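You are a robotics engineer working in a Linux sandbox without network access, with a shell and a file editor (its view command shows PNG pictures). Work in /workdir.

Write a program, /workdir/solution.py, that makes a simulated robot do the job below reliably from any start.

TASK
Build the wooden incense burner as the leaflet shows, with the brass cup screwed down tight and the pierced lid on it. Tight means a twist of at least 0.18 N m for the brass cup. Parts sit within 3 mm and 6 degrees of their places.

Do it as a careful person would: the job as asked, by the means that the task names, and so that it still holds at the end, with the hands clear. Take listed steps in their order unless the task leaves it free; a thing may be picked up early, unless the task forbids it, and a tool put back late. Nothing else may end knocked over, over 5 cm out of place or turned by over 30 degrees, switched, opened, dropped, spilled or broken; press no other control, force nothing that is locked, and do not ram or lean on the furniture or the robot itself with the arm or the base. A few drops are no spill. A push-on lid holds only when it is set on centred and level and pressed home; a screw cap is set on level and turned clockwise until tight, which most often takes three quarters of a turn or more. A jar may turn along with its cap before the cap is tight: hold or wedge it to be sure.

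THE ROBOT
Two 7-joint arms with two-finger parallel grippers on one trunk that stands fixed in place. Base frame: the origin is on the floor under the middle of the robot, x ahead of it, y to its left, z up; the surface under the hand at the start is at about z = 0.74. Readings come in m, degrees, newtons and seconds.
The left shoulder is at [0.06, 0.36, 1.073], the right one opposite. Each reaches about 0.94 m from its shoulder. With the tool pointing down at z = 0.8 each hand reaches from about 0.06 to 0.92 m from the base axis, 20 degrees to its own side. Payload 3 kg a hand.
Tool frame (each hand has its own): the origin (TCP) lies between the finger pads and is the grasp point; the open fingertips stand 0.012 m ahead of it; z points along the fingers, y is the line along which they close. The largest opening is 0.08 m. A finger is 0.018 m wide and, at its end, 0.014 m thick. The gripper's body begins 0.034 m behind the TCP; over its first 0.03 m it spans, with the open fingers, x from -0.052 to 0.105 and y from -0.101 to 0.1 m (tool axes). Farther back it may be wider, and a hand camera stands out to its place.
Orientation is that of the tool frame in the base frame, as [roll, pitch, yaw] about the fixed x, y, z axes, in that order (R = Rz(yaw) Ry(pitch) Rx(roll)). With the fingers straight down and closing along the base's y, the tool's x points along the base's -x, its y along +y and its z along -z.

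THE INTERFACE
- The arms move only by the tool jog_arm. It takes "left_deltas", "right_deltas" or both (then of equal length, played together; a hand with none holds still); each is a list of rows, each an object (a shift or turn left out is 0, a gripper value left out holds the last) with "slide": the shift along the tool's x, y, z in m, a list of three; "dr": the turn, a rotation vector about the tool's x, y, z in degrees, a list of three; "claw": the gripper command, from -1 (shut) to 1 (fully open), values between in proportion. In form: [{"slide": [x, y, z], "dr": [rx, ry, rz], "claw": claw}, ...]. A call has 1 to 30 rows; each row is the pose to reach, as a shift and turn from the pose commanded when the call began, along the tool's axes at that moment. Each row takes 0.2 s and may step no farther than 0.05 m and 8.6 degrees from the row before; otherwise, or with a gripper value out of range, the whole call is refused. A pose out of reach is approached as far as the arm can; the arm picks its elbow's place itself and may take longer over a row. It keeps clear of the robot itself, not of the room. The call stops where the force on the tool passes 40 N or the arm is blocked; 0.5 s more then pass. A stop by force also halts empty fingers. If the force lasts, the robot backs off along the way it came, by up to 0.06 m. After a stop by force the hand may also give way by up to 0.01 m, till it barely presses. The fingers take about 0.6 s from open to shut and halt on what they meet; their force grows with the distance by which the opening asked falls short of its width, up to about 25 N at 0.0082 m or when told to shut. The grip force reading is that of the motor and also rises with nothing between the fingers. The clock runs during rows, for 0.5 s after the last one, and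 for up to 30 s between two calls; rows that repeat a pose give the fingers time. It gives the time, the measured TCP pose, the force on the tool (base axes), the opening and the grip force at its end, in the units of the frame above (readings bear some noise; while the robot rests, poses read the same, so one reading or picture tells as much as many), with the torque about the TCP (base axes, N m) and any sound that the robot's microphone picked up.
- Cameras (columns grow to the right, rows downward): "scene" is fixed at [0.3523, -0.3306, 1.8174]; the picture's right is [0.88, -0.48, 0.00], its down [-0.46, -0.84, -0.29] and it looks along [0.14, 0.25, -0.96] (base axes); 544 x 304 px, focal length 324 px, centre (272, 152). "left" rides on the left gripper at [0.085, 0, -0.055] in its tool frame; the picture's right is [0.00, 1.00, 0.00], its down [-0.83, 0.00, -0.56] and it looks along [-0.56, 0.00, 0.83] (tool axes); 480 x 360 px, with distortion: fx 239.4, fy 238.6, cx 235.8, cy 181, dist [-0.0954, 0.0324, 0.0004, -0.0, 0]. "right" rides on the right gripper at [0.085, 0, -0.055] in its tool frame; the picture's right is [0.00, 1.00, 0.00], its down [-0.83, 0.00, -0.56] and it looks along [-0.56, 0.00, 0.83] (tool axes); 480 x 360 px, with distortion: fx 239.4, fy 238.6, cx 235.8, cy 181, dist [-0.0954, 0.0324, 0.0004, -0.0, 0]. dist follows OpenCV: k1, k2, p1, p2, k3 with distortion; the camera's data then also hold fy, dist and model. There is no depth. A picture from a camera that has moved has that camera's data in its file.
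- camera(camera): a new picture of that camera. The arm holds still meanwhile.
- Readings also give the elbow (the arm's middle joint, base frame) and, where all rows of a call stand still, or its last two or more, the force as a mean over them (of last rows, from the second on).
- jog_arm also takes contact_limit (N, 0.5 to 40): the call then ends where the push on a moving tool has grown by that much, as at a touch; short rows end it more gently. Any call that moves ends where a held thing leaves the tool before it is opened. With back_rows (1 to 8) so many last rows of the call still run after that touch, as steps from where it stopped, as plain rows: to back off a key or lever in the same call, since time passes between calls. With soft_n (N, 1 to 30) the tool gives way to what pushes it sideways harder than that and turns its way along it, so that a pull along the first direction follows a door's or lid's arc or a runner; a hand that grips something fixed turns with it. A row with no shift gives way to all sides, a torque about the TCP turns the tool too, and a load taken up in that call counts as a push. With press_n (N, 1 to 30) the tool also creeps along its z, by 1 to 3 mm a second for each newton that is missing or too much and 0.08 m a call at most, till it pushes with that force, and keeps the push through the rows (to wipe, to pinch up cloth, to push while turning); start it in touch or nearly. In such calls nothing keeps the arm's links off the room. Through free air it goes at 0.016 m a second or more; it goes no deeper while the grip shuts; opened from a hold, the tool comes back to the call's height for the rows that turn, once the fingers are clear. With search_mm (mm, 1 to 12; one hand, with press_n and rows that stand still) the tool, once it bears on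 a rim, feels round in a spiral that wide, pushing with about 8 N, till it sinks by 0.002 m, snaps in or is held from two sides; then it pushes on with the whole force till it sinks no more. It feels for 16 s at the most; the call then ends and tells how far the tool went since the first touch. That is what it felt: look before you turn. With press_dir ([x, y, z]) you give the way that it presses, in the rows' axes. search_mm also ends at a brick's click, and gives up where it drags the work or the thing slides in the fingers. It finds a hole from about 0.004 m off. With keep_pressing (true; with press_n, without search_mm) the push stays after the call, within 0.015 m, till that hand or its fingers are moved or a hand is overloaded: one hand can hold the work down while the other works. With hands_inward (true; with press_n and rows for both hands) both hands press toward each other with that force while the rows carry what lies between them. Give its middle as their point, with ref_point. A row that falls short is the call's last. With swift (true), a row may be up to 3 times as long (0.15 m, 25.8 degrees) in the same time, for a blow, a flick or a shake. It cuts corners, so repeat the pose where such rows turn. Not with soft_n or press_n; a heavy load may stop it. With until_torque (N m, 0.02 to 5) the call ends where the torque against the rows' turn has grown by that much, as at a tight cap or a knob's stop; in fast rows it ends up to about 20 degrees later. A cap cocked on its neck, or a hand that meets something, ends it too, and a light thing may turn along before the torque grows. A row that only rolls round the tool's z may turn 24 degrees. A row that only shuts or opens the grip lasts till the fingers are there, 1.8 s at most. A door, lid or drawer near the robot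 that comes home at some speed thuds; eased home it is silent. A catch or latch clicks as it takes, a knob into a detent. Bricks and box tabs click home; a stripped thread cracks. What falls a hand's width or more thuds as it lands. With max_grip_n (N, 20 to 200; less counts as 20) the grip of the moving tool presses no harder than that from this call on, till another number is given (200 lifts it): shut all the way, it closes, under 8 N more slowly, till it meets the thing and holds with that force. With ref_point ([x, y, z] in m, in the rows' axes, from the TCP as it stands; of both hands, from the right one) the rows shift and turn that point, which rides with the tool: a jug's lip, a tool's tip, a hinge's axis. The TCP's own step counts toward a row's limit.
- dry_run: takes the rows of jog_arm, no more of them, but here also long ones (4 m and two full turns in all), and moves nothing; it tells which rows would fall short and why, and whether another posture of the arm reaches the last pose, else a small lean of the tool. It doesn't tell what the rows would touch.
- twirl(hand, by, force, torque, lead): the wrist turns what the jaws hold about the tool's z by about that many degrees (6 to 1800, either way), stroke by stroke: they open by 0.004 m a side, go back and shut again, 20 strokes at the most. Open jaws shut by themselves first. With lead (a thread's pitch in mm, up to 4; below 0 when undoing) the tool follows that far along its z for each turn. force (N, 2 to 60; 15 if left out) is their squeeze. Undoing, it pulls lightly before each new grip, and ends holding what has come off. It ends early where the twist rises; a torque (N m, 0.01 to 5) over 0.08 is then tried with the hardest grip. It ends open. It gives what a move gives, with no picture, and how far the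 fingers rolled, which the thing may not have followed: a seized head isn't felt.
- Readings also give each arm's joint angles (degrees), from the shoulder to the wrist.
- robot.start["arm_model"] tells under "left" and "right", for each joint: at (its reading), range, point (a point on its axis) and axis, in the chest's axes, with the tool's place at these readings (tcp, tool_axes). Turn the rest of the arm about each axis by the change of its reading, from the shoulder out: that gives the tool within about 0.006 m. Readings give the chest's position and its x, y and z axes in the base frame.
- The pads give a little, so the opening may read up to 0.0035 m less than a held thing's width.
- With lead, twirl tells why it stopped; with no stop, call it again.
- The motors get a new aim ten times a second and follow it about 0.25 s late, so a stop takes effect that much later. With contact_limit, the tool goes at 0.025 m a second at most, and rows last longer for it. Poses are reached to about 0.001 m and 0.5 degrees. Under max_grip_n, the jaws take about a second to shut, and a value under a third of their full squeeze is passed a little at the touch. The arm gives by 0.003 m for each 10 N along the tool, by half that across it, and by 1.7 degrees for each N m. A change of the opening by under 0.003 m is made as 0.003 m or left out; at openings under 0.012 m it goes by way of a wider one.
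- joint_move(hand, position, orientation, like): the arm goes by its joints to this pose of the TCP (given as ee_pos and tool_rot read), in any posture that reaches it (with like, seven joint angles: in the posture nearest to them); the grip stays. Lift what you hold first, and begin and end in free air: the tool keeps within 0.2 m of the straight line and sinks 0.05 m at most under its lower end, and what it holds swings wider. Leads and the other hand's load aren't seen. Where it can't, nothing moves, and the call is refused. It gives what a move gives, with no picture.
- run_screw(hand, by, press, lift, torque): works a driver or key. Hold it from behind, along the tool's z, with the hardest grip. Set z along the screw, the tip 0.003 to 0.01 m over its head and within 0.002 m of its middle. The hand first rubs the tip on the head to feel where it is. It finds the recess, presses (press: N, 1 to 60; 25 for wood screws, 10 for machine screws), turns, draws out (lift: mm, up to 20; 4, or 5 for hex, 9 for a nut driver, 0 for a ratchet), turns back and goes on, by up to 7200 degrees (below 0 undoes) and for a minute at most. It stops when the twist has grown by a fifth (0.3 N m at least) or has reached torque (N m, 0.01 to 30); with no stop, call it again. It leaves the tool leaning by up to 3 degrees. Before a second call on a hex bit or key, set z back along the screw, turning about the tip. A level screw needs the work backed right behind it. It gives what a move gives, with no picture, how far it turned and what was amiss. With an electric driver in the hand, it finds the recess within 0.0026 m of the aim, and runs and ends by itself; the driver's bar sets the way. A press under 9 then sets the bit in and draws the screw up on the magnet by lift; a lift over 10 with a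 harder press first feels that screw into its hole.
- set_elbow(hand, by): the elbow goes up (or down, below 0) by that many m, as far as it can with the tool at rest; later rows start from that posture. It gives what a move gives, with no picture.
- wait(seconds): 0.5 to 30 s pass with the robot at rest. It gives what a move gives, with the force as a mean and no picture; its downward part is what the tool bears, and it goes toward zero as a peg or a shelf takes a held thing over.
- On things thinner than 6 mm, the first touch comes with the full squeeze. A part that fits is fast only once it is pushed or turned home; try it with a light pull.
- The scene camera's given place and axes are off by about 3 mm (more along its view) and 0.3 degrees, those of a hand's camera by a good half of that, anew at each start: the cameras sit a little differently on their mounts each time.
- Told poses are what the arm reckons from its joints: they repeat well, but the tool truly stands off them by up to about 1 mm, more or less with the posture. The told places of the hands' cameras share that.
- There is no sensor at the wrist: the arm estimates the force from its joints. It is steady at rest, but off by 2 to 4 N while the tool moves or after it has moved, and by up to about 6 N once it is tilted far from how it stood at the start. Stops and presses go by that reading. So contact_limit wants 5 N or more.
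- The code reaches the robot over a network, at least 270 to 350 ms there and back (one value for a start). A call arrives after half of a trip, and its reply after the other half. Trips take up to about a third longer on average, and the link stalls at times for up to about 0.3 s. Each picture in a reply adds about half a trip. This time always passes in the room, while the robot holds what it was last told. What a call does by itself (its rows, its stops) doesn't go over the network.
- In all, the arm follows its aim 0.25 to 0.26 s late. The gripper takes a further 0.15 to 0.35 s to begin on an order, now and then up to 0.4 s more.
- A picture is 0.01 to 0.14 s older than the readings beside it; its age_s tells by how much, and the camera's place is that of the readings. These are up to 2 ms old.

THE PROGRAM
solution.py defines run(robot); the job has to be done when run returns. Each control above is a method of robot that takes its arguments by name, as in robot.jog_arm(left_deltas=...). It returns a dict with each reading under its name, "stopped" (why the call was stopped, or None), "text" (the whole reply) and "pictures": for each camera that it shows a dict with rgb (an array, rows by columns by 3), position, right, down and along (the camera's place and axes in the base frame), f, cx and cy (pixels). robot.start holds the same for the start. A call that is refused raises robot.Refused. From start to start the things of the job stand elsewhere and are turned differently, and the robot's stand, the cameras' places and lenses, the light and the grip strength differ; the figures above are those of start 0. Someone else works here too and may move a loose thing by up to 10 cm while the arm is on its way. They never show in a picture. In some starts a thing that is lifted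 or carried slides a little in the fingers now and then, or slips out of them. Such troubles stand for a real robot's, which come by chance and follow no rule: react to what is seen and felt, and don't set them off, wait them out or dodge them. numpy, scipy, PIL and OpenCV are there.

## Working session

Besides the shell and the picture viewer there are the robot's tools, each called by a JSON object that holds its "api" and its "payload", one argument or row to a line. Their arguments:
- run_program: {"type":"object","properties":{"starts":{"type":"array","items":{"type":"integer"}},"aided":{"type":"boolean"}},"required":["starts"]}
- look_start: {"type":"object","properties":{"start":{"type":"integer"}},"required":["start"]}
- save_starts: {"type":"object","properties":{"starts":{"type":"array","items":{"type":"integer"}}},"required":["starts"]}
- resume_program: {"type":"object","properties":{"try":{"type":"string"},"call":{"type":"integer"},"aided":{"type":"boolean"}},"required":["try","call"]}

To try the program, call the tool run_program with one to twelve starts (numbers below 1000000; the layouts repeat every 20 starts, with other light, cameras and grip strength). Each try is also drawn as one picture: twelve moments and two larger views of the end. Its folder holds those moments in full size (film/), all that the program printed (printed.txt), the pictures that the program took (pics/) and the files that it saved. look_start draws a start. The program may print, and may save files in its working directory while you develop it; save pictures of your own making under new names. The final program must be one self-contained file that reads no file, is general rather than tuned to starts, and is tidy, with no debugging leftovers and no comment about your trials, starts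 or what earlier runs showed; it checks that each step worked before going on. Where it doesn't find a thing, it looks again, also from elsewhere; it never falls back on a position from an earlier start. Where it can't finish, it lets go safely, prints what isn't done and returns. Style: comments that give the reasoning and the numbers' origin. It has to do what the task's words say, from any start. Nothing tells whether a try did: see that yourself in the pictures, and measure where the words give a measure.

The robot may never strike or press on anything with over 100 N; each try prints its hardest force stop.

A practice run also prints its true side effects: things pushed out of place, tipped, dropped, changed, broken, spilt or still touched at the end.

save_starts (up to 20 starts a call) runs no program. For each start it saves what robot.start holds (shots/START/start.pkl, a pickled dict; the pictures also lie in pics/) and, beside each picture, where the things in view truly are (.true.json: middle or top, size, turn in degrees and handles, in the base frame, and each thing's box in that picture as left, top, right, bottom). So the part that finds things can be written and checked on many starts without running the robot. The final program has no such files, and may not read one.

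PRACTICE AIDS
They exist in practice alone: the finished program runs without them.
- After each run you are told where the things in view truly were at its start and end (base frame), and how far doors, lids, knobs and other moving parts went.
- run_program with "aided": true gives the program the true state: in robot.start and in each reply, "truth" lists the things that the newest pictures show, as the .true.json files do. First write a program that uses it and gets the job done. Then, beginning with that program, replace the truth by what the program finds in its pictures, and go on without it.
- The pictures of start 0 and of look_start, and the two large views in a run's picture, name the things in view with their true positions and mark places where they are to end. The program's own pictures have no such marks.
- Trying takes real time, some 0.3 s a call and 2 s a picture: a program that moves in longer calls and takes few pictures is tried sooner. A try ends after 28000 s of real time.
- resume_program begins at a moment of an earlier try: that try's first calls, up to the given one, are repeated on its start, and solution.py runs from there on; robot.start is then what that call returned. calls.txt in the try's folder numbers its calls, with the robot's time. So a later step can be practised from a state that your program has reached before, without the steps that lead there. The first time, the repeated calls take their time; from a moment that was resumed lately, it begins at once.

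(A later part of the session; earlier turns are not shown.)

```bash
cd /workdir && cat src/a_shapes.py src/b_vision.py
```

```text
"""Builds the wooden incense burner: four pillars, the crown, the screwed cup, the lid.

Every part is found by fitting the edges of a small 3-D model to a picture from a hand's
camera.  Just before two parts are joined, the held part and the burner are measured in
one and the same picture, so that errors of the arm and of the camera's mount drop out.
Lengths are in metres and angles in degrees unless a name or comment says otherwise.
"""
from collections import namedtuple
from functools import cached_property

import cv2
import numpy as np
from scipy.spatial import KDTree
from scipy.spatial.transform import Rotation

MM = 0.001
TABLE_Z = 0.74
UP = np.array([0.0, 0.0, 1.0])


# ---------------------------------------------------------------- poses

def turn(axis, angle):
    return Rotation.from_rotvec(unit(axis) * angle, degrees=True).as_matrix()


def rotvec(matrix):
    return Rotation.from_matrix(matrix).as_rotvec(degrees=True)


def rotmat(vector):
    return Rotation.from_rotvec(vector, degrees=True).as_matrix()


def length(v):
    return np.linalg.norm(v, axis=-1)


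def unit(v):
    v = np.asarray(v, float)
    return v / np.maximum(length(v), 1e-12)[..., None]


def wrap(angle, period=360.0):
    return (angle + period / 2) % period - period / 2


def bearing(v):
    return np.degrees(np.arctan2(v[1], v[0]))


def angle_between(a, b):
    return np.degrees(np.arctan2(length(np.cross(a, b)), np.dot(a, b)))


def swing(a, b):
    """The smallest rotation that takes direction a to direction b."""
    return turn(np.cross(a, b), angle_between(a, b))


class Pose:
    """A rigid placement; a @ b chains two of them, pose(points) places points."""

    def __init__(self, p=(0, 0, 0), R=None):
        self.p = np.array(p, float)
        self.R = np.eye(3) if R is None else R

    def __call__(self, points):
        return np.asarray(points, float) @ self.R.T + self.p

    def __matmul__(self, other):
        return Pose(self(other.p), self.R @ other.R)

    def inverse(self):
        return Pose(-self.R.T @ self.p, self.R.T)

    def shifted(self, by):
        return Pose(self.p + by, self.R)

    def raised(self, by):
        return self.shifted(UP * by)

    def at_height(self, height):
        return self.raised(height - self.height)

    @property
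    def height(self):
        return self.p[2] - TABLE_Z

    @property
    def axis(self):
        return self.R[:, 2]

    @property
    def yaw(self):
        return bearing(self.R[:, 1]) - 90

    @property
    def tilt(self):
        return angle_between(self.axis, UP)


def without_spin(pose, like):
    """A round part's pose, spun about its own axis so as to be as near to another as it gets."""
    return Pose(pose.p, swing(like.axis, pose.axis) @ like.R)


# ---------------------------------------------------------------- models of the parts

WOOD, BRASS, GREY, OTHER = 1, 2, 3, 4


class Shape:
    """A mesh of flat quads, with the edges between them that a picture can show."""

    def __init__(self, quads, stuff, edges, sides, sharp):
        self.quads, self.stuff = quads, stuff    # corners and material of each face
        self.edges, self.sides = edges, sides    # ends of each edge, normals on its two sides
        self.sharp = sharp                       # edges that show inside the outline too
        self.normals = face_normals(quads)
        self.corners = np.unique(edges.reshape(-1, 3).round(6), axis=0)

    @cached_property
    def dots(self):
        """Points about 6 mm apart all along the edges."""
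        start, end = self.edges.transpose(1, 0, 2)
        points = np.linspace(start, end, 35).reshape(-1, 3)
        return points[np.unique((points / (6 * MM)).round(), axis=0, return_index=True)[1]]

    def placed(self, pose):
        return Shape(pose(self.quads), self.stuff, pose(self.edges), self.sides @ pose.R.T,
                     self.sharp)

    def __add__(self, other):
        fields = ("quads", "stuff", "edges", "sides", "sharp")
        return Shape(*(np.concatenate([getattr(self, f), getattr(other, f)]) for f in fields))

    @property
    def middle(self):
        return (self.corners.min(0) + self.corners.max(0)) / 2

    def resting(self, xy, yaw, tilt):
        """Its pose on the table with its middle over xy, tipped by tilt toward yaw."""
        R = turn(UP, yaw) @ turn([0, 1, 0], tilt)
        x, y, _ = R @ self.middle
        return Pose([xy[0] - x, xy[1] - y, TABLE_Z - (self.corners @ R[2]).min()], R)


def face_normals(quads):
    return unit(np.cross(quads[..., 2, :] - quads[..., 0, :], quads[..., 3, :] - quads[..., 1, :]))


def ring_of(count, radius, z):
    a = np.arange(count) * 2 * np.pi / count
    radius *= 1 + (np.pi / count) ** 2 / 6       # a polygon as wide as the circle on average
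    return np.c_[radius * np.cos(a), radius * np.sin(a), np.full(count, z)]


def oblong(half_x, half_y, z, centre=0.0):
    signs = np.array([[1, -1], [1, 1], [-1, 1], [-1, -1]])
    return np.c_[signs * [half_x, half_y] + centre, np.full(4, z)]


def loft(rings, stuff, bend=63):
    """The surface through rings (mm, anticlockwise), listed up the outside and then inward.

    Where two faces meet at more than bend degrees, the edge between them counts as visible.
    """
    a = np.array(rings, float) * MM
    b = np.roll(a, -1, axis=1)
    quads = np.stack([a[:-1], b[:-1], b[1:], a[1:]], axis=2)
    n = face_normals(quads)

    def pairs(*couples):
        return np.concatenate([np.stack(c, axis=2).reshape(-1, 2, 3) for c in couples])

    edges = pairs((a[1:-1], b[1:-1]), (a[:-1], a[1:]))
    sides = pairs((n[:-1], n[1:]), (n, np.roll(n, 1, axis=1)))
    sharp = (sides[:, 0] * sides[:, 1]).sum(1) < np.cos(np.radians(bend))
    quads = quads.reshape(-1, 4, 3)
    return Shape(quads, np.full(len(quads), stuff), edges, sides, sharp)


def closed(profile):
    return [(0, profile[0][1]), *profile, (0, profile[-1][1])]


def turned(profile, stuff=BRASS, bend=63):
    count = 32 if max(r for r, _ in profile) > 10 else 12
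    return loft([ring_of(count, r, z) for r, z in closed(profile)], stuff, bend)


def squared(profile):
    return loft([oblong(half, half, z) for half, z in closed(profile)], WOOD)


def mouth(at):
    """The rim of a hole in a face that looks up."""
    a = ring_of(16, HOLE_RADIUS, 0) * MM + at
    edges = np.stack([a, np.roll(a, -1, axis=0)], axis=1)
    return Shape(np.zeros((0, 4, 3)), np.zeros(0, int), edges, np.tile(UP, (16, 2, 1)),
                 np.ones(16, bool))


# Profiles as (radius or half width, height) in mm, measured on close-up pictures of the
# parts.  A part's own origin is the middle of its underside.
FOOT_PROFILE = [(58, 0), (58, 11.7), (53.5, 11.7), (41.7, 34.3), (41.7, 56)]
ROD_PROFILE = [(2.7, 56), (2.7, 131)]
CROWN_PROFILE = [(41.8, 0), (41.8, 15.5), (53.2, 43.4), (46.8, 43.4), (36.2, 15.5)]
HORN_PROFILE = [(6.9, 43.4, 46.3), (2.1, 61.5, 55.9)]        # third: offset along x and y
PILLAR_PROFILE = [(3, 0), (4, 1.8), (4, 10), (8.5, 10), (8.5, 13), (4.5, 17), (7.8, 28),
                  (7.8, 42), (4.5, 53), (8.5, 57), (8.5, 60), (4, 60), (4, 68.2), (3, 70)]
CUP_PROFILE = [(17.9, 0), (17.9, 3.4), (9.8, 7), (9.8, 14), (24.8, 21), (26.5, 28.3), (26.5, 52.7),
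               (23.4, 52.7), (23.4, 24.2)]
LID_PROFILE = [(20, 0), (22.5, 8), (27.3, 8), (27.3, 9.3), (25, 12.5), (20.5, 20.7), (13.3, 28.7),
               (4, 32.8), (4, 36.7), (7.3, 38.3), (7.3, 48.1), (2.5, 53.7)]
HOLE_RADIUS = 4.4

# Where the parts belong in the foot's frame: the pillars' 10 mm pegs sink into the foot and
# the crown, the cup stands on the crown's floor and the lid's lip sinks into the cup.
PEG = 10 * MM
PILLAR_SEATS = [Pose(np.array([28 * x, 28 * y, 46]) * MM)
                for x, y in ((1, 1), (-1, 1), (-1, -1), (1, -1))]
SEATS = {"crown": Pose(UP * 106 * MM), "cup": Pose(UP * 121 * MM), "lid": Pose(UP * 166 * MM)}
RACK_SEATS = [Pose(np.array([x, 0, 16]) * MM) for x in (-69, -23, 23, 69)]
END_OVER_END = Pose(UP * 70 * MM, turn([1, 0, 0], 180))      # a pillar is the same both ways up


def make_shapes():
    foot = squared(FOOT_PROFILE) + turned(ROD_PROFILE, OTHER)
    for seat in PILLAR_SEATS:
        foot += mouth(seat.raised(PEG).p)
    crown = squared(CROWN_PROFILE) + mouth(UP * CROWN_PROFILE[-1][1] * MM)
    (_, low, inner), (_, high, outer) = HORN_PROFILE
    horn = loft([oblong(half, half, z, centre) for half, z, centre in
                 [(0, low, inner), *HORN_PROFILE, (0, high, outer)]], BRASS)
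    for yaw in (0, 90, 180, 270):
        crown += horn.placed(Pose(R=turn(UP, yaw)))
    rack = loft([oblong(100 * k, 30 * k, z) for k, z in closed([(1, 0), (1, 26)])], GREY)
    # The rack's pillars come and go, so its model only knows that they may hide something.
    ghost = turned(PILLAR_PROFILE, OTHER)
    ghost = Shape(ghost.quads, ghost.stuff, ghost.edges[:0], ghost.sides[:0], ghost.sharp[:0])
    full_rack = sum((ghost.placed(seat) for seat in RACK_SEATS), rack)
    return {"foot": foot, "crown": crown, "bare rack": rack, "rack": full_rack,
            "pillar": turned(PILLAR_PROFILE, bend=37),
            "cup": turned(CUP_PROFILE), "lid": turned(LID_PROFILE)}


SHAPES = make_shapes()


class Thing:
    """A shape at a pose; score tells how well the last picture agreed with it (0 to 1)."""

    def __init__(self, shape, pose, score=0.0):
        self.shape, self.pose, self.score = shape, pose, score

    @property
    def middle(self):
        return self.pose(self.shape.middle)


# ---------------------------------------------------------------- pictures

# A finger's side view as (outward from its pad's face, along the tool) in mm, in two convex
# pieces and about 1 mm too large; the fingers are 18 to 21 mm wide.
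FINGER_PIECES = ([(-0.5, 9.7), (14.5, 9.7), (15.5, -7), (-0.5, -7)],
                 [(8, -6), (16, -5), (27, -24), (27, -36), (13, -36)])
# The pad's face toward the camera (x), its thickness, and its front and back end (z), in mm.
PAD = [8.75, 8.9, 9.0, -6.2]


def ramp(x, zero, one):
    return np.clip((x - zero) / (one - zero), 0, 1)


def sample(image, uv):
    uv = uv.astype(np.float32)
    flat = uv.reshape(len(uv), -1, 2)
    values = cv2.remap(image, flat[..., 0], flat[..., 1], cv2.INTER_CUBIC,
                       borderMode=cv2.BORDER_REPLICATE)
    return values.reshape(uv.shape[:-1] + image.shape[2:])


class View:
    """One picture with its camera; tool and opening tell where the fingers hide it."""

    def __init__(self, picture, tool=None, opening=0.0, mount_error=(0, 0, 0)):
        axes = np.array([picture["right"], picture["down"], picture["along"]], float).T
        self.pose = Pose(picture["position"], Rotation.from_matrix(axes).as_matrix())
        self.focal = np.array([picture["f"], picture.get("fy", picture["f"])])
        self.centre = np.array([picture["cx"], picture["cy"]])
        self.dist = np.array(picture.get("dist", np.zeros(5)), float)
        self.rgb = np.asarray(picture["rgb"], np.float32)
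        self.size = np.array(self.rgb.shape[1::-1])
        self.tool, self.opening = tool, opening
        self.free = np.ones(self.rgb.shape[:2], np.uint8)
        if tool is not None:
            self.pose = self.pose.shifted(tool.R @ mount_error)
            self._mask_fingers()
        self._read_colours()

    def _mask_fingers(self):
        for side in (-1, 1):
            for piece in FINGER_PIECES:
                points = [(x * MM, side * (self.opening / 2 + y * MM), z * MM)
                          for y, z in piece for x in (-10.5, 10.5)]
                outline = cv2.convexHull(self.project(self.tool(points)).astype(np.float32))
                cv2.fillConvexPoly(self.free, outline.round().astype(np.int32), 0)
        self.free = cv2.erode(self.free, np.ones((3, 3), np.uint8))

    def _read_colours(self):
        """The green paint of the table serves as the reference for cast and brightness."""
        smooth = cv2.GaussianBlur(self.rgb, (0, 0), 1.0)
        r, g, b = smooth.transpose(2, 0, 1)
        paint = (g > 1.12 * r) & (g > 1.2 * b) & (g > 35) & (self.free > 0)
        usual = np.array([80, 110, 66], np.float32)
        gain = usual / np.median(smooth[paint], axis=0) if paint.mean() > 0.02 else usual / usual
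        hue, sat, val = cv2.split(cv2.cvtColor(smooth * gain, cv2.COLOR_RGB2HSV))
        hue = wrap(hue)
        lit = ramp(val, 12, 24)
        self.paint = ramp(hue, 62, 78) * ramp(hue, 170, 150) * ramp(sat, 0.15, 0.25) * lit
        self.white = ramp(sat, 0.3, 0.22) * ramp(val, 110, 135)
        wood = ramp(hue, -5, 5) * ramp(hue, 38, 29) * ramp(sat, 0.2, 0.3) * lit
        brass = ramp(hue, 26, 34) * ramp(hue, 80, 66) * ramp(sat, 0.5, 0.62) * lit
        grey = ramp(sat, 0.32, 0.22) * ramp(val, 165, 135) * ramp(val, 25, 40)
        # The wood carries brass trim, brass mirrors the wood, and pillars stand on the rack.
        self.likeness = {WOOD: np.minimum(wood + 0.8 * brass, 1),
                         BRASS: np.minimum(brass + 0.4 * wood, 1),
                         GREY: np.minimum(grey + 0.5 * brass, 1)}
        # Edges are sought in brightness and two colour differences, because brass in the
        # shade is no darker than the paint.  The root evens out contrast in dark corners.
        r, g, b = np.sqrt(cv2.GaussianBlur(self.rgb, (0, 0), 0.6) * gain + 8).transpose(2, 0, 1)
        self.tones = cv2.merge([0.3 * r + 0.59 * g + 0.11 * b, r - g, 0.35 * (r + g) - 0.7 * b])

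    def project(self, points):
        c = (np.asarray(points, float) - self.pose.p) @ self.pose.R
        x, y = (np.clip(c[..., k] / np.maximum(c[..., 2], 1e-3), -9, 9) for k in (0, 1))
        k1, k2, p1, p2, k3 = self.dist
        rr = np.minimum(x * x + y * y, 2.5)      # the lens formula only holds inside the picture
        scale = 1 + rr * (k1 + rr * (k2 + rr * k3))
        u = x * scale + 2 * p1 * x * y + p2 * (rr + 2 * x * x)
        v = y * scale + p1 * (rr + 2 * y * y) + 2 * p2 * x * y
        return np.stack([u, v], axis=-1) * self.focal + self.centre

    def shows(self, uv):
        inside = ((uv > 2) & (uv < self.size - 3)).all(-1)
        u, v = np.moveaxis(np.clip(uv.round(), 0, self.size - 1).astype(int), -1, 0)
        return inside & (self.free[v, u] > 0)

    def share_of(self, thing):
        return self.shows(self.project(thing.pose(thing.shape.dots))).mean()

    def front_faces(self, things):
        """Corners (from the camera), normals, materials and owners of the faces turned to it."""
        found = []
        for index, thing in enumerate(things):
            quads = thing.pose(thing.shape.quads) - self.pose.p
            normals = thing.shape.normals @ thing.pose.R.T
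            keep = ((quads[:, 0] * normals).sum(1) < 0) & ((quads @ self.pose.axis).min(1) > 0.01)
            found.append((quads[keep], normals[keep], thing.shape.stuff[keep],
                          np.full(keep.sum(), index)))
        return [np.concatenate(column) for column in zip(*found)]

    def hidden(self, points, things):
        quads, normals, _, _ = self.front_faces(things)
        rays = points - self.pose.p
        rays = (rays - 1.5 * MM * unit(rays)).astype(np.float32)     # no edge hides itself
        behind = rays @ normals.T.astype(np.float32) < (quads[:, 0] * normals).sum(1)
        for k in range(4):
            wall = unit(np.cross(quads[:, k - 1], quads[:, k])).astype(np.float32)
            behind &= rays @ wall.T <= 1e-7
        return behind.any(1)

    def outline(self, thing, others=(), spacing=3.0):
        """Points along the visible edges of a thing, with the edges' normals in the picture."""
        shape = thing.shape
        to_eye = thing.pose.inverse()(self.pose.p) - shape.edges.mean(1)
        front = (shape.sides * to_eye[:, None]).sum(2) > 0
        ends = thing.pose(shape.edges[(front.sum(1) == 1) | (shape.sharp & front.all(1))])
        uv = self.project(ends)
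        spans = np.minimum(length(uv[:, 1] - uv[:, 0]), 300) + 1e-9
        total = np.cumsum(spans)
        along = np.arange(0.5, total[-1], max(spacing, total[-1] / 900))
        k = np.searchsorted(total, along)
        way = ends[k, 1] - ends[k, 0]
        points = ends[k, 1] - way * ((total[k] - along) / spans[k])[:, None]
        keep = self.shows(self.project(points))
        keep[keep] = ~self.hidden(points[keep], [thing, *others])
        return points[keep], self.across(points[keep], way[keep])

    def across(self, points, ways):
        tangent = unit(self.project(points + 0.1 * MM * unit(ways)) - self.project(points))
        return tangent[:, ::-1] * [1, -1]

    def edges_near(self, uv, normals, reach):
        """The four clearest edges along each normal: offsets in pixels and weights (0 to 1)."""
        offsets = np.arange(-reach - 1, reach + 1.25, 0.5)
        tangents = normals[:, ::-1] * [-1, 1]
        line = uv[:, None] + normals[:, None] * offsets[:, None]
        strips = [sample(self.tones, line + k * tangents[:, None]) for k in (-1.3, 0, 1.3)]
        tones = sum(strips) / 3
        slope = length(tones[:, 2:] - tones[:, :-2])
        skew = length(strips[2] - strips[0])[:, 2:-2] / 2.6      # edges that run another way
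        before, peak, after = slope[:, :-2], slope[:, 1:-1], slope[:, 2:]
        height = np.where((peak > before) & (peak >= after), peak - 1.5 * skew, 0)
        place = offsets[2:-2] + 0.25 * (after - before) / np.maximum(2 * peak - before - after, 1e-6)
        best = np.argsort(-height, axis=1)[:, :4]
        height = np.take_along_axis(height, best, 1)
        place = np.where(height > 0, np.take_along_axis(place, best, 1), 0)
        return place, ramp(height, 0.1, 0.55)    # grain and wood figure stay below 0.15


# ---------------------------------------------------------------- fitting models to pictures

def settle(residuals, weights, jacobian, prior, drift, reach):
    """Least squares in which each model point picks its own edge, ever more strictly.

    prior is the expected size of each unknown, drift how far they have gone already.
    """
    step = np.zeros(jacobian.shape[1])
    stiffness = 1 / np.asarray(prior, float) ** 2
    for width in np.geomspace(reach / 2, max(reach / 6, 0.6), 8):
        miss = residuals - (jacobian @ step)[:, None]
        belief = weights * np.exp(-0.5 * (miss / width) ** 2)
        belief /= belief.sum(1, keepdims=True) + 0.25
        trust = 0.3 / width ** 2                 # neighbouring points err together
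        normal = trust * (jacobian.T * belief.sum(1)) @ jacobian + np.diag(stiffness)
        pull = trust * jacobian.T @ (belief * miss).sum(1) - stiffness * (drift + step)
        step += np.linalg.solve(normal, pull)
    return step


# How freely a fit may move a thing: mm along and degrees about x, y, z.
ON_TABLE = (30, 30, 0.3, 0.01, 0.01, 30)
MEASURED = (10, 10, 2, 0.15, 0.15, 10)           # height and tilt soak up the camera's errors
SEATED = (5, 5, 1, 0.7, 0.7, 2)
# In the tool's axes; a held part can only slide and swing along the pads.
HELD_FAST = (1, 0.7, 0.7, 0.1, 0.1, 0.1)
HELD_SLID = (3, 1, 12, 0.1, 0.1, 0.1)
HELD_SWUNG = (8, 1, 12, 2, 12, 2)
# How far each round of a fit looks for edges, in pixels; close up, 20 are about 10 mm.
WIDE = (20, 10, 5, 2)


def fit(view, thing, freedom, others=(), reaches=(8, 4, 2), frame=None):
    """Moves a thing until its edges lie on the picture's; frame gives the axes of freedom."""
    frame = frame or Pose(thing.middle)
    thing = Thing(thing.shape, thing.pose)
    drift = np.zeros(6)
    for reach in reaches:
        points, normals = view.outline(thing, others, 2.0 if reach < 4 else 3.5)
        if len(points) < 12:
            return thing
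        uv = view.project(points)
        motions = [axis * MM for axis in frame.R.T]
        motions += [np.radians(np.cross(axis, points - frame.p)) for axis in frame.R.T]
        jacobian = np.stack([((view.project(points + 0.1 * m) - uv) * normals).sum(1) * 10
                             for m in motions], axis=1)
        residuals, weights = view.edges_near(uv, normals, reach)
        step = settle(residuals, weights, jacobian, freedom, drift, reach)
        drift += step
        shift = frame.R @ step[:3] * MM
        thing.pose = Pose(frame.p + shift, rotmat(frame.R @ step[3:])) @ thing.pose.shifted(-frame.p)
        frame = frame.shifted(shift)
    miss = np.abs(residuals - (jacobian @ step)[:, None])
    thing.score = (ramp(weights, 0.05, 0.45) * ramp(miss, 1.5, 0.7)).max(1).mean()
    return thing


def mount_error(view):
    """How far the camera sits off its told place (tool axes), from where it shows the pads.

    The open pads are black, so the right offset has dark just inside four of their edges.
    """
    x, thick, front, back = PAD
    points, outward = [], []
    for side in (-1, 1):
        inner, outer = side * (view.opening / MM / 2 + np.array([0, thick]))
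        for a, b, out in (((x, outer, front), (x, outer, back), (0, side, 0)),
                          ((x, outer, back), (-x, outer, back), (0, side, 0)),
                          ((x, inner, front), (x, outer, front), UP),
                          ((-x, inner, back), (-x, outer, back), -UP)):
            points += list(np.linspace(a, b, 12)[2:-2])
            outward += [out] * 8
    grid = np.mgrid[-8:9, -8:9, -8:9].reshape(3, -1).T
    brightness = view.tones[..., 0].copy()
    best = np.zeros(3)
    for step in (1.0, 0.2):
        trials = best + step * grid
        dark, light = (sample(brightness, view.project(view.tool(
            (points + gap * np.array(outward) - trials[:, None]) * MM))) for gap in (-0.5, 0.5))
        best = trials[np.tanh((light - dark) / 3).sum(1).argmax()]
    return best * MM


def fringe(mask):
    gap = cv2.distanceTransform((mask == 0).astype(np.uint8), cv2.DIST_L2, 3)
    return (gap > 1.5) & (gap < 6)


def silhouettes(view, things):
    """A picture of the first thing's materials, with OTHER for the rest and for the fingers."""
    quads, _, stuff, owner = view.front_faces(things)
    corners = (view.project(quads + view.pose.p) * 16).round().astype(np.int32)
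    canvas = np.zeros(view.free.shape, np.uint8)
    for k in np.argsort(-length(quads).max(1)):
        cv2.fillConvexPoly(canvas, corners[k], OTHER if owner[k] else int(stuff[k]), shift=4)
    canvas[view.free == 0] = OTHER
    return canvas


def colour_agreement(view, thing, others):
    """Near 1 if the thing's pixels show its materials and the pixels round it don't."""
    canvas = silhouettes(view, [thing, *others])
    own = (canvas > 0) & (canvas < OTHER)
    if own.sum() < 40:
        return 0.0
    inside = sum(view.likeness[kind][canvas == kind].sum() for kind in view.likeness) / own.sum()
    outside = (view.likeness[thing.shape.stuff[0]] * (canvas == 0))[fringe(own)].mean()
    return float(ramp(inside, 0.3, 0.8) * ramp(outside, 0.8, 0.1))


def measure(view, thing, freedom, others=(), reaches=(8, 4, 2)):
    """A fit whose score also counts the colours and how much of the thing is in the picture."""
    thing = fit(view, thing, freedom, others, reaches)
    if thing.score:
        thing.score *= colour_agreement(view, thing, others) * ramp(view.share_of(thing), 0.1, 0.4)
    return thing


def measure_held(view, shape, grip, others):
    """A part between the fingers, which was last seen at grip (its pose in the tool's frame)."""
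    def fitted(freedom, reaches, drop=0):
        start = Thing(shape, (view.tool @ grip).raised(-drop * MM))
        return fit(view, start, freedom, others, reaches, view.tool)

    # A picture tells a small, shiny part's lean only to 3 degrees, whereas it stood exactly
    # upright when it was gripped: it takes a much better fit to believe that it has swung.
    doubt = 0.12 if shape.stuff[0] == BRASS else -0.02
    guesses = [(fitted(HELD_FAST, (4, 2)), 0)]
    guesses += [(fitted(HELD_SLID, (12, 5, 2), drop), 0.03) for drop in range(-12, 25, 6)]
    guesses += [(fitted(HELD_SWUNG, (14, 8, 4, 2), drop), doubt) for drop in (0, 8, 16)]
    log('hyp', *[round(float(max(g[0].score for g in guesses[i:j])), 2) for i, j in ((0, 1), (1, 8), (8, 11))])  #DEV
    return max(guesses, key=lambda guess: guess[0].score - guess[1])[0]


# ---------------------------------------------------------------- searching a whole picture

# The part of the table that either hand reaches, as a grid of 5 mm cells.
CELL = 5 * MM
GRID = np.stack(np.meshgrid(np.arange(0.15, 0.95, CELL), np.arange(-0.7, 0.7, CELL), [TABLE_Z],
                            indexing="ij"), axis=-1)[:, :, 0]


def from_above(view, image, height=0.0):
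    uv = view.project(GRID + UP * height)
    return sample(image, uv) * view.shows(uv)


def blobs(view, image, height, width):
    """Places on the table where a patch of about that width stands out in image."""
    plan = from_above(view, image, height)
    sigma = width / CELL / 3
    contrast = cv2.GaussianBlur(plan, (0, 0), sigma) - cv2.GaussianBlur(plan, (0, 0), 2.5 * sigma)
    near_paint = cv2.GaussianBlur(from_above(view, view.paint, height), (0, 0), 2.5 * sigma) > 0.1
    peaks = near_paint & (contrast > 0.12) & (contrast == cv2.dilate(contrast, np.ones((9, 9))))
    return GRID[peaks][np.argsort(-contrast[peaks])][:, :2]


def convex_mask(view, shape, pose):
    hull = cv2.convexHull(view.project(pose(shape.corners)).astype(np.float32))
    return cv2.fillConvexPoly(np.zeros_like(view.free), (hull * 16).astype(np.int32), 1, shift=4)


def cover_blob(view, evidence, shape, xy, yaw, tilt):
    """Slides and turns a resting shape until it covers as much of its colour as it can."""
    def worth(q):
        mask = convex_mask(view, shape, shape.resting(q[:2], q[2], tilt))
        return cv2.mean(evidence, mask)[0] * cv2.countNonZero(mask)

    place = np.array([*xy, yaw])
    best = worth(place)
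    for size in (12, 12, 12, 6, 6, 3, 3, 1.5, 1.5):
        for step in np.diag([MM, MM, 1]) * size:
            for trial in (place + step, place - step):
                value = worth(trial)
                if value > best:
                    best, place = value, trial
    return best, shape.resting(place[:2], place[2], tilt)


def detect(view, shape, width, attitudes, others=()):
    """Every place where the shape may rest on the table in one of the attitudes (yaw, tilt)."""
    likeness = view.likeness[shape.stuff[0]]
    unexplained = view.free
    if others:
        unexplained = cv2.dilate(silhouettes(view, others), np.ones((5, 5), np.uint8)) == 0
    evidence = (likeness - 0.45) * unexplained
    found = []
    for xy in blobs(view, likeness * unexplained, min(shape.dots[:, 2].mean(), width / 2), width)[:5]:
        covers = [cover_blob(view, evidence, shape, xy, yaw, tilt) for yaw, tilt in attitudes]
        for worth, pose in sorted(covers, key=lambda cover: -cover[0])[:3]:
            # Green paint round it tells a real part from those printed on the leaflet.
            mask = convex_mask(view, shape, pose)
            around = fringe(mask) & (unexplained > 0)
            on_paint = view.paint[around].sum() / max(around.sum(), 1)
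            if worth > 0 and on_paint > 0.25:
                rough = Thing(shape, pose)
                found += [measure(view, start, MEASURED, others, (4, 2))
                          for start in (rough, fit(view, rough, ON_TABLE, others, (12, 6)))]
                # On a pillar 10 pixels wide, gleams outshine the edges: its colour has to do.
                if width < 0.04 and length(pose.p - view.pose.p) < 0.48:
                    rough.score = (0.52 * colour_agreement(view, rough, others)
                                   * ramp(on_paint, 0.4, 0.7)
                                   * ramp(unexplained[mask > 0].mean(), 0.3, 0.6))
                    found.append(rough)
    return sorted(found, key=lambda thing: -thing.score)
```

```bash
cd /workdir && cat src/c_hands.py src/d_table.py
```

```text
# ---------------------------------------------------------------- the hands

class Setback(Exception):
    """A step didn't work out; it is begun again, with a fresh look and a fresh grip."""


class Moved(Setback):
    """A thing isn't where it was seen last; what the hand holds is still held well."""


DOWN = np.diag([-1.0, 1.0, -1.0])
HIGH = 0.30          # TCP height at which the hand passes over the 0.265 m leaflet
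TOUCH_N = 12         # the force reading jumps by up to 6 N where a move turns back


def hand_pose(p, yaw, lean=(0, 0, 0)):
    """Fingers down with the camera behind them, then leant (a rotation vector) and yawed."""
    return Pose(p, turn(UP, yaw) @ rotmat(lean) @ DOWN)


def yaw_and_lean(pose):
    yaw = Pose(R=swing(pose.axis, -UP) @ pose.R).yaw
    return yaw, rotvec(turn(UP, -yaw) @ pose.R @ DOWN)


def hand_boxes(opening):
    """Lower and upper corners, in the tool's frame, of boxes round the half of a hand at +y."""
    y = opening / MM / 2
    return np.array([[(-9, y, -8), (9, y + 15, 10)],             # fingertip
                     [(-10.5, y + 8, -22), (10.5, y + 24, -8)],  # finger
                     [(-10.5, y + 8, -36), (10.5, y + 27, -22)],
                     [(-32, 0, -110), (32, 101, -34)],           # palm
                     [(-52, 0, -260), (52, 50, -45)],            # wrist and its plug
                     [(0, 0, -90), (105, 30, -40)]]) * MM        # camera


def clearance(tool, opening, points):
    """The smallest gap between a hand and the points or the table."""
    low, high = hand_boxes(opening).transpose(1, 0, 2)
    local = tool.inverse()(points[length(points - tool.p) < 0.3])[:, None]
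    local[..., 1] = abs(local[..., 1])
    beyond = np.maximum(low - local, local - high)
    gaps = length(np.maximum(beyond, 0)) + np.minimum(beyond.max(-1), 0)
    x, y, z = tool.R[2]
    heights = tool.height + np.minimum(low * [x, -abs(y), z], high * [x, -abs(y), z]).sum(1)
    # The wrist joint, 0.06 m in radius, lies 0.207 m behind the TCP and 0.088 m off its axis.
    wrist = tool.height - 0.207 * z - 0.088 * np.hypot(x, y) - 0.06
    return min(gaps.min(initial=1), heights.min(), wrist)


class Hand:
    def __init__(self, robot, name):
        self.robot, self.name, self.reply = robot, name, robot.start
        self.side = 1 if name == "left" else -1
        self.shoulder = np.add(self.reply["chest position"],
                               self.reply["arm_model"][name]["point"][0])
        self.aim, self.samples = self.pose, 1
        self.mount_errors = []
        self.view_of(self.reply["pictures"][name])

    def reading(self, key):
        return self.reply[f"{self.name}_{key}"]

    @property
    def pose(self):
        angles = self.reading("tool_rot")
        return Pose(self.reading("ee_pos"), Rotation.from_euler("xyz", angles, True).as_matrix())

    @property
    def width(self):
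        return self.reading("grip_width")

    def view_of(self, picture):
        if not self.mount_errors or (self.width > 0.078 and self.pose.height > 0.25):
            self.mount_errors.append(mount_error(View(picture, self.pose, self.width)))
        return View(picture, self.pose, self.width, np.median(self.mount_errors, axis=0))

    def look(self):
        return self.view_of(self.robot.camera(camera=self.name)["pictures"][self.name])

    def stretch(self, pose):
        return length((pose.p - self.shoulder)[:2])

    def middle_yaw(self, pose):
        """The yaw at which the last joint is in the middle of its range of +-164 degrees."""
        return bearing(pose.p - self.shoulder) - 45 * self.side

    def wrist_turn(self, pose):
        return wrap(yaw_and_lean(pose)[0] - self.middle_yaw(pose))

    def path(self, start, goal, step):
        """A straight way on which the wrist turns through its middle, never past its stop."""
        a, b = (np.r_[pose.p, self.middle_yaw(pose) + self.wrist_turn(pose), yaw_and_lean(pose)[1]]
                for pose in (start, goal))
        angle = abs(b[3] - a[3]) + length(b[4:] - a[4:])
        count = int(max(length(b[:3] - a[:3]) / step, angle / 8)) + 1
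        return [hand_pose(q[:3], q[3], q[4:]) for q in np.linspace(a, b, count + 1)[1:]]

    def rows(self, poses, opening=None):
        claw = {} if opening is None else {"claw": opening / 0.04 - 1}
        steps = [self.aim.inverse() @ pose for pose in poses]
        return {f"{self.name}_deltas": [{"slide": step.p.round(6).tolist(),
                                         "dr": rotvec(step.R).round(4).tolist(), **claw}
                                        for step in steps]}

    def play(self, poses, opening=None, **options):
        """Runs through the poses; tells why it was stopped, or None."""
        for first in range(0, len(poses), 20):       # no call turns by more than half a circle
            part = poses[first:first + 20]
            try:
                self.reply = self.robot.jog_arm(**self.rows(part, opening), **options)
            except self.robot.Refused as refusal:
                raise Setback(f"a move was refused ({refusal})") from refusal
            self.aim, stopped = part[-1], self.reply["stopped"]
            if stopped:
                break
        self.follow_aim(bool(stopped) or "press_n" in options)
        if stopped and "left the tool" in stopped:
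            raise Setback("the part slipped out of the fingers")
        return stopped

    def follow_aim(self, loaded):
        """Rows count from the commanded pose, which isn't told: average the readings for it."""
        miss = self.aim.inverse() @ self.pose
        self.samples = 0 if loaded or length(miss.p) > 4 * MM else self.samples + 1
        share = 1 / np.clip(self.samples, 1, 6)
        self.aim = self.aim @ Pose(share * miss.p, rotmat(share * rotvec(miss.R)))

    def go(self, goal, opening=None, step=0.04, **options):
        """A move through free air, which has to arrive."""
        stopped = self.play(self.path(self.aim, goal, step), opening, **options)
        if stopped or length(self.pose.p - goal.p) > 15 * MM:
            raise Setback(f"the {self.name} hand didn't get through ({stopped or 'out of reach'})")

    def creep(self, goal):
        self.go(goal, step=5 * MM, contact_limit=TOUCH_N)

    def feel(self, goal, limit=TOUCH_N):
        """Goes on at 10 mm a second until it touches; tells whether it did."""
        return bool(self.play(self.path(self.aim, goal, 2 * MM), contact_limit=limit))

    def grip(self, opening):
        self.play([self.aim], opening)

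    def rise(self, height, aside=(0, 0, 0)):
        """The first 20 mm straight up and slowly, as a peg may have to leave its hole."""
        start = self.aim
        if height > start.height + 5 * MM:
            clear = start.at_height(min(height, start.height + 20 * MM))
            top = start.at_height(height).shifted(aside)
            if self.play(self.path(start, clear, 5 * MM) + self.path(clear, top, 0.03)):
                raise Setback(f"the {self.name} hand is caught")

    def travel(self, goal, opening=None):
        self.rise(min(goal.height, 0.24))            # above the finished burner, 0.219 m high
        self.go(goal, opening)

    def reaches(self, *goals):
        poses = [self.aim.at_height(max(self.aim.height, goals[0].height))]
        for goal in goals:
            poses += self.path(poses[-1], goal, 0.04)[::-4][::-1]
        return "every row is in reach" in self.robot.dry_run(**self.rows(poses[:30]))["text"]

    def park(self):
        """Beside the work, out of the other arm's way."""
        goal = hand_pose([0.42, 0.5 * self.side, TABLE_Z + HIGH], 0)
        if length(self.pose.p - goal.p) > 0.02:
            self.travel(goal)


# ---------------------------------------------------------------- what stands on the table

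FOUND = 0.45         # right fits score 0.55 to 0.9, a model on the wrong spot rarely over 0.4
# The width of each thing's patch of colour, and the yaws from which a search for it sets out.
SEARCHES = {"burner": (0.11, (0, 30, 60)), "crown": (0.11, (0, 30, 60)),
            "rack": (0.1, (0, 45, 90, 135)), "cup": (0.05, (0,)), "lid": (0.05, (0,)),
            "pillar": (0.03, ())}
# The tilts at which a part that has fallen can come to rest.
TUMBLED = {"pillar": (0, 90), "cup": (71, 90), "lid": (117,)}


class Table:
    """The things last seen on the table, by name; "burner" is the foot and all that is on it."""

    def __init__(self):
        self.shapes = {name: SHAPES.get(name, SHAPES["foot"]) for name in SEARCHES}
        self.things = {}
        self.last_seen = {}      # also holds the things that have since been lost from sight
        self.racked = []         # the pillars that stand in the rack
        self.tumbled = set()     # names of parts that may have fallen
        self.white = np.zeros(GRID.shape[:2], bool)
        self.paint = np.zeros(GRID.shape[:2], bool)

    def others(self, name):
        return [thing for other, thing in self.things.items() if other != name]

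    def update(self, view, wanted=None, held=()):
        """Takes in a picture.  The wanted thing is forgotten unless this picture shows it."""
        self.white |= from_above(view, view.white) > 0.5
        self.paint |= from_above(view, view.paint) > 0.5
        things = {}
        # Things of one size and colour compete for a place; the large may hide the small.
        for rivals in (("burner", "crown", "rack"), ("cup", "lid"), ("pillar",)):
            screens = [*held, *things.values()]
            claims = [(name, thing) for name in rivals if name in self.shapes
                      for thing in self.candidates(view, name, name == wanted, screens)]
            for name, thing in sorted(claims, key=lambda claim: -claim[1].score):
                taken = any(length((thing.middle - things[other].middle)[:2])
                            < 0.3 * (SEARCHES[name][0] + SEARCHES[other][0])
                            for other in things if other in rivals)
                if thing.score > FOUND and name not in things and not taken:
                    things[name] = thing
        # From afar some pillars are missed, so they are only counted anew for a reason.
        rack, before = things.get("rack"), self.things.get("rack")
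        if not rack:
            self.racked = []
        elif wanted == "rack" or not self.racked or length(rack.middle - before.middle) > 8 * MM:
            self.racked = pillars_in(view, rack, held)
        self.things = things
        self.last_seen.update(things)

    def candidates(self, view, name, wanted, screens):
        width, yaws = SEARCHES[name]
        attitudes = [(yaw, 0) for yaw in yaws]
        if name in self.tumbled:
            attitudes += [(yaw, tilt) for tilt in TUMBLED.get(name, ())
                          for yaw in range(0, 360 if tilt else 1, 45)]
        found = detect(view, self.shapes[name], width, attitudes, screens)
        if name == "burner" and name in self.last_seen:
            found = [self.right_way_round(view, thing, screens) for thing in found[:3]]
        old = self.things.get(name)
        if old:
            screens = [*screens, *self.others(name)]
            found.append(measure(view, grounded(self.shapes[name], old.pose), MEASURED, screens, WIDE))
            in_sight = (view.share_of(old) > 0.95 and length(old.middle - view.pose.p) < 0.42
                        and not (screens and view.hidden(old.middle[None], screens)[0]))
            if not (wanted or in_sight):
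                found.append(old)
        return found

    def right_way_round(self, view, burner, screens):
        """Of the square foot's four turns: where its pillars show, or else nearest the last."""
        turns = [measure(view, Thing(burner.shape, burner.pose @ Pose(R=turn(UP, angle))),
                         MEASURED, screens, (4, 2)) for angle in (0, 90, 180, 270)]
        yaw = self.last_seen["burner"].pose.yaw
        return max(turns, key=lambda thing: thing.score - abs(wrap(thing.pose.yaw - yaw)) / 2000)

    def refit(self, view, name, others=()):
        """Measures a thing close up that may have turned on the spot; None if it isn't there."""
        old = grounded(self.shapes[name], self.things[name].pose)
        for angle in (0, -12, -24, 12, -36, 24, -48, 36):
            start = Thing(old.shape, old.pose @ Pose(R=turn(UP, angle)))
            seen = measure(view, start, MEASURED, others, WIDE)
            if seen.score > FOUND:
                self.things[name] = self.last_seen[name] = seen
                return seen
        return None

    def close_up(self, view, name, thing):
        """Measures a loose part just before it is gripped."""
        if thing in self.racked:
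            start = Thing(thing.shape, levelled(thing.pose).at_height(RACK_SEATS[0].p[2]))
            screens = [Thing(SHAPES["bare rack"], self.things["rack"].pose)]
        else:
            start, screens = grounded(thing.shape, thing.pose), self.others(name)
        seen = measure(view, start, ON_TABLE, screens, WIDE)
        if name != "crown":
            seen.pose = without_spin(seen.pose, start.pose)
        return seen

    def add_to_burner(self, name, seat):
        self.shapes["burner"] += SHAPES[name].placed(seat)
        self.things["burner"].shape = self.shapes["burner"]

    def leaflet(self):
        """Points on its face: it rises from the front of the white patch, leaning back 30 degrees."""
        sheet = cv2.morphologyEx((self.white & ~self.paint).astype(np.uint8), cv2.MORPH_OPEN,
                                 np.ones((2, 5), np.uint8))
        columns = np.flatnonzero(sheet.any(0))
        edge = GRID[sheet.argmax(0)[columns], columns]
        return np.concatenate([edge + [0.55 * h, 0, h] for h in np.arange(0, 0.27, 0.02)])

    def obstacles(self, without=None):
        things = self.others("rack") + self.racked
        if "rack" in self.things:
            things.append(Thing(SHAPES["bare rack"], self.things["rack"].pose))
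        return np.concatenate([self.leaflet()] + [thing.pose(thing.shape.dots)
                                                  for thing in things if thing is not without])

    def free_spots(self):
        """Places on the paint, 40 mm apart, with nothing else within 0.11 m."""
        bare = cv2.blur(self.paint.astype(np.float32), (31, 31)) > 0.75
        spots = GRID[::8, ::8][bare[::8, ::8]]
        return spots[KDTree(self.obstacles()[:, :2]).query(spots[:, :2])[0] > 0.11]


def levelled(pose):
    """Exactly upright or exactly lying, if it is nearly so."""
    for tilt, axis in ((0, UP), (90, unit(pose.axis * [1, 1, 0]))):
        if abs(pose.tilt - tilt) < 3:
            return Pose(pose.p, swing(pose.axis, axis) @ pose.R)
    return pose


def grounded(shape, pose):
    """The thing set exactly on the table, so that errors don't add up from fit to fit."""
    pose = levelled(pose)
    return Thing(shape, pose.raised(TABLE_Z - pose(shape.corners)[:, 2].min()))


def pillars_in(view, rack, held):
    block = Thing(SHAPES["bare rack"], rack.pose)
    places = [Thing(SHAPES["pillar"], rack.pose @ seat) for seat in RACK_SEATS]
    found = [measure(view, place, SEATED, [block, *held, *(p for p in places if p is not place)])
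             for place in places]
    return [pillar for pillar in found if pillar.score > FOUND]
```

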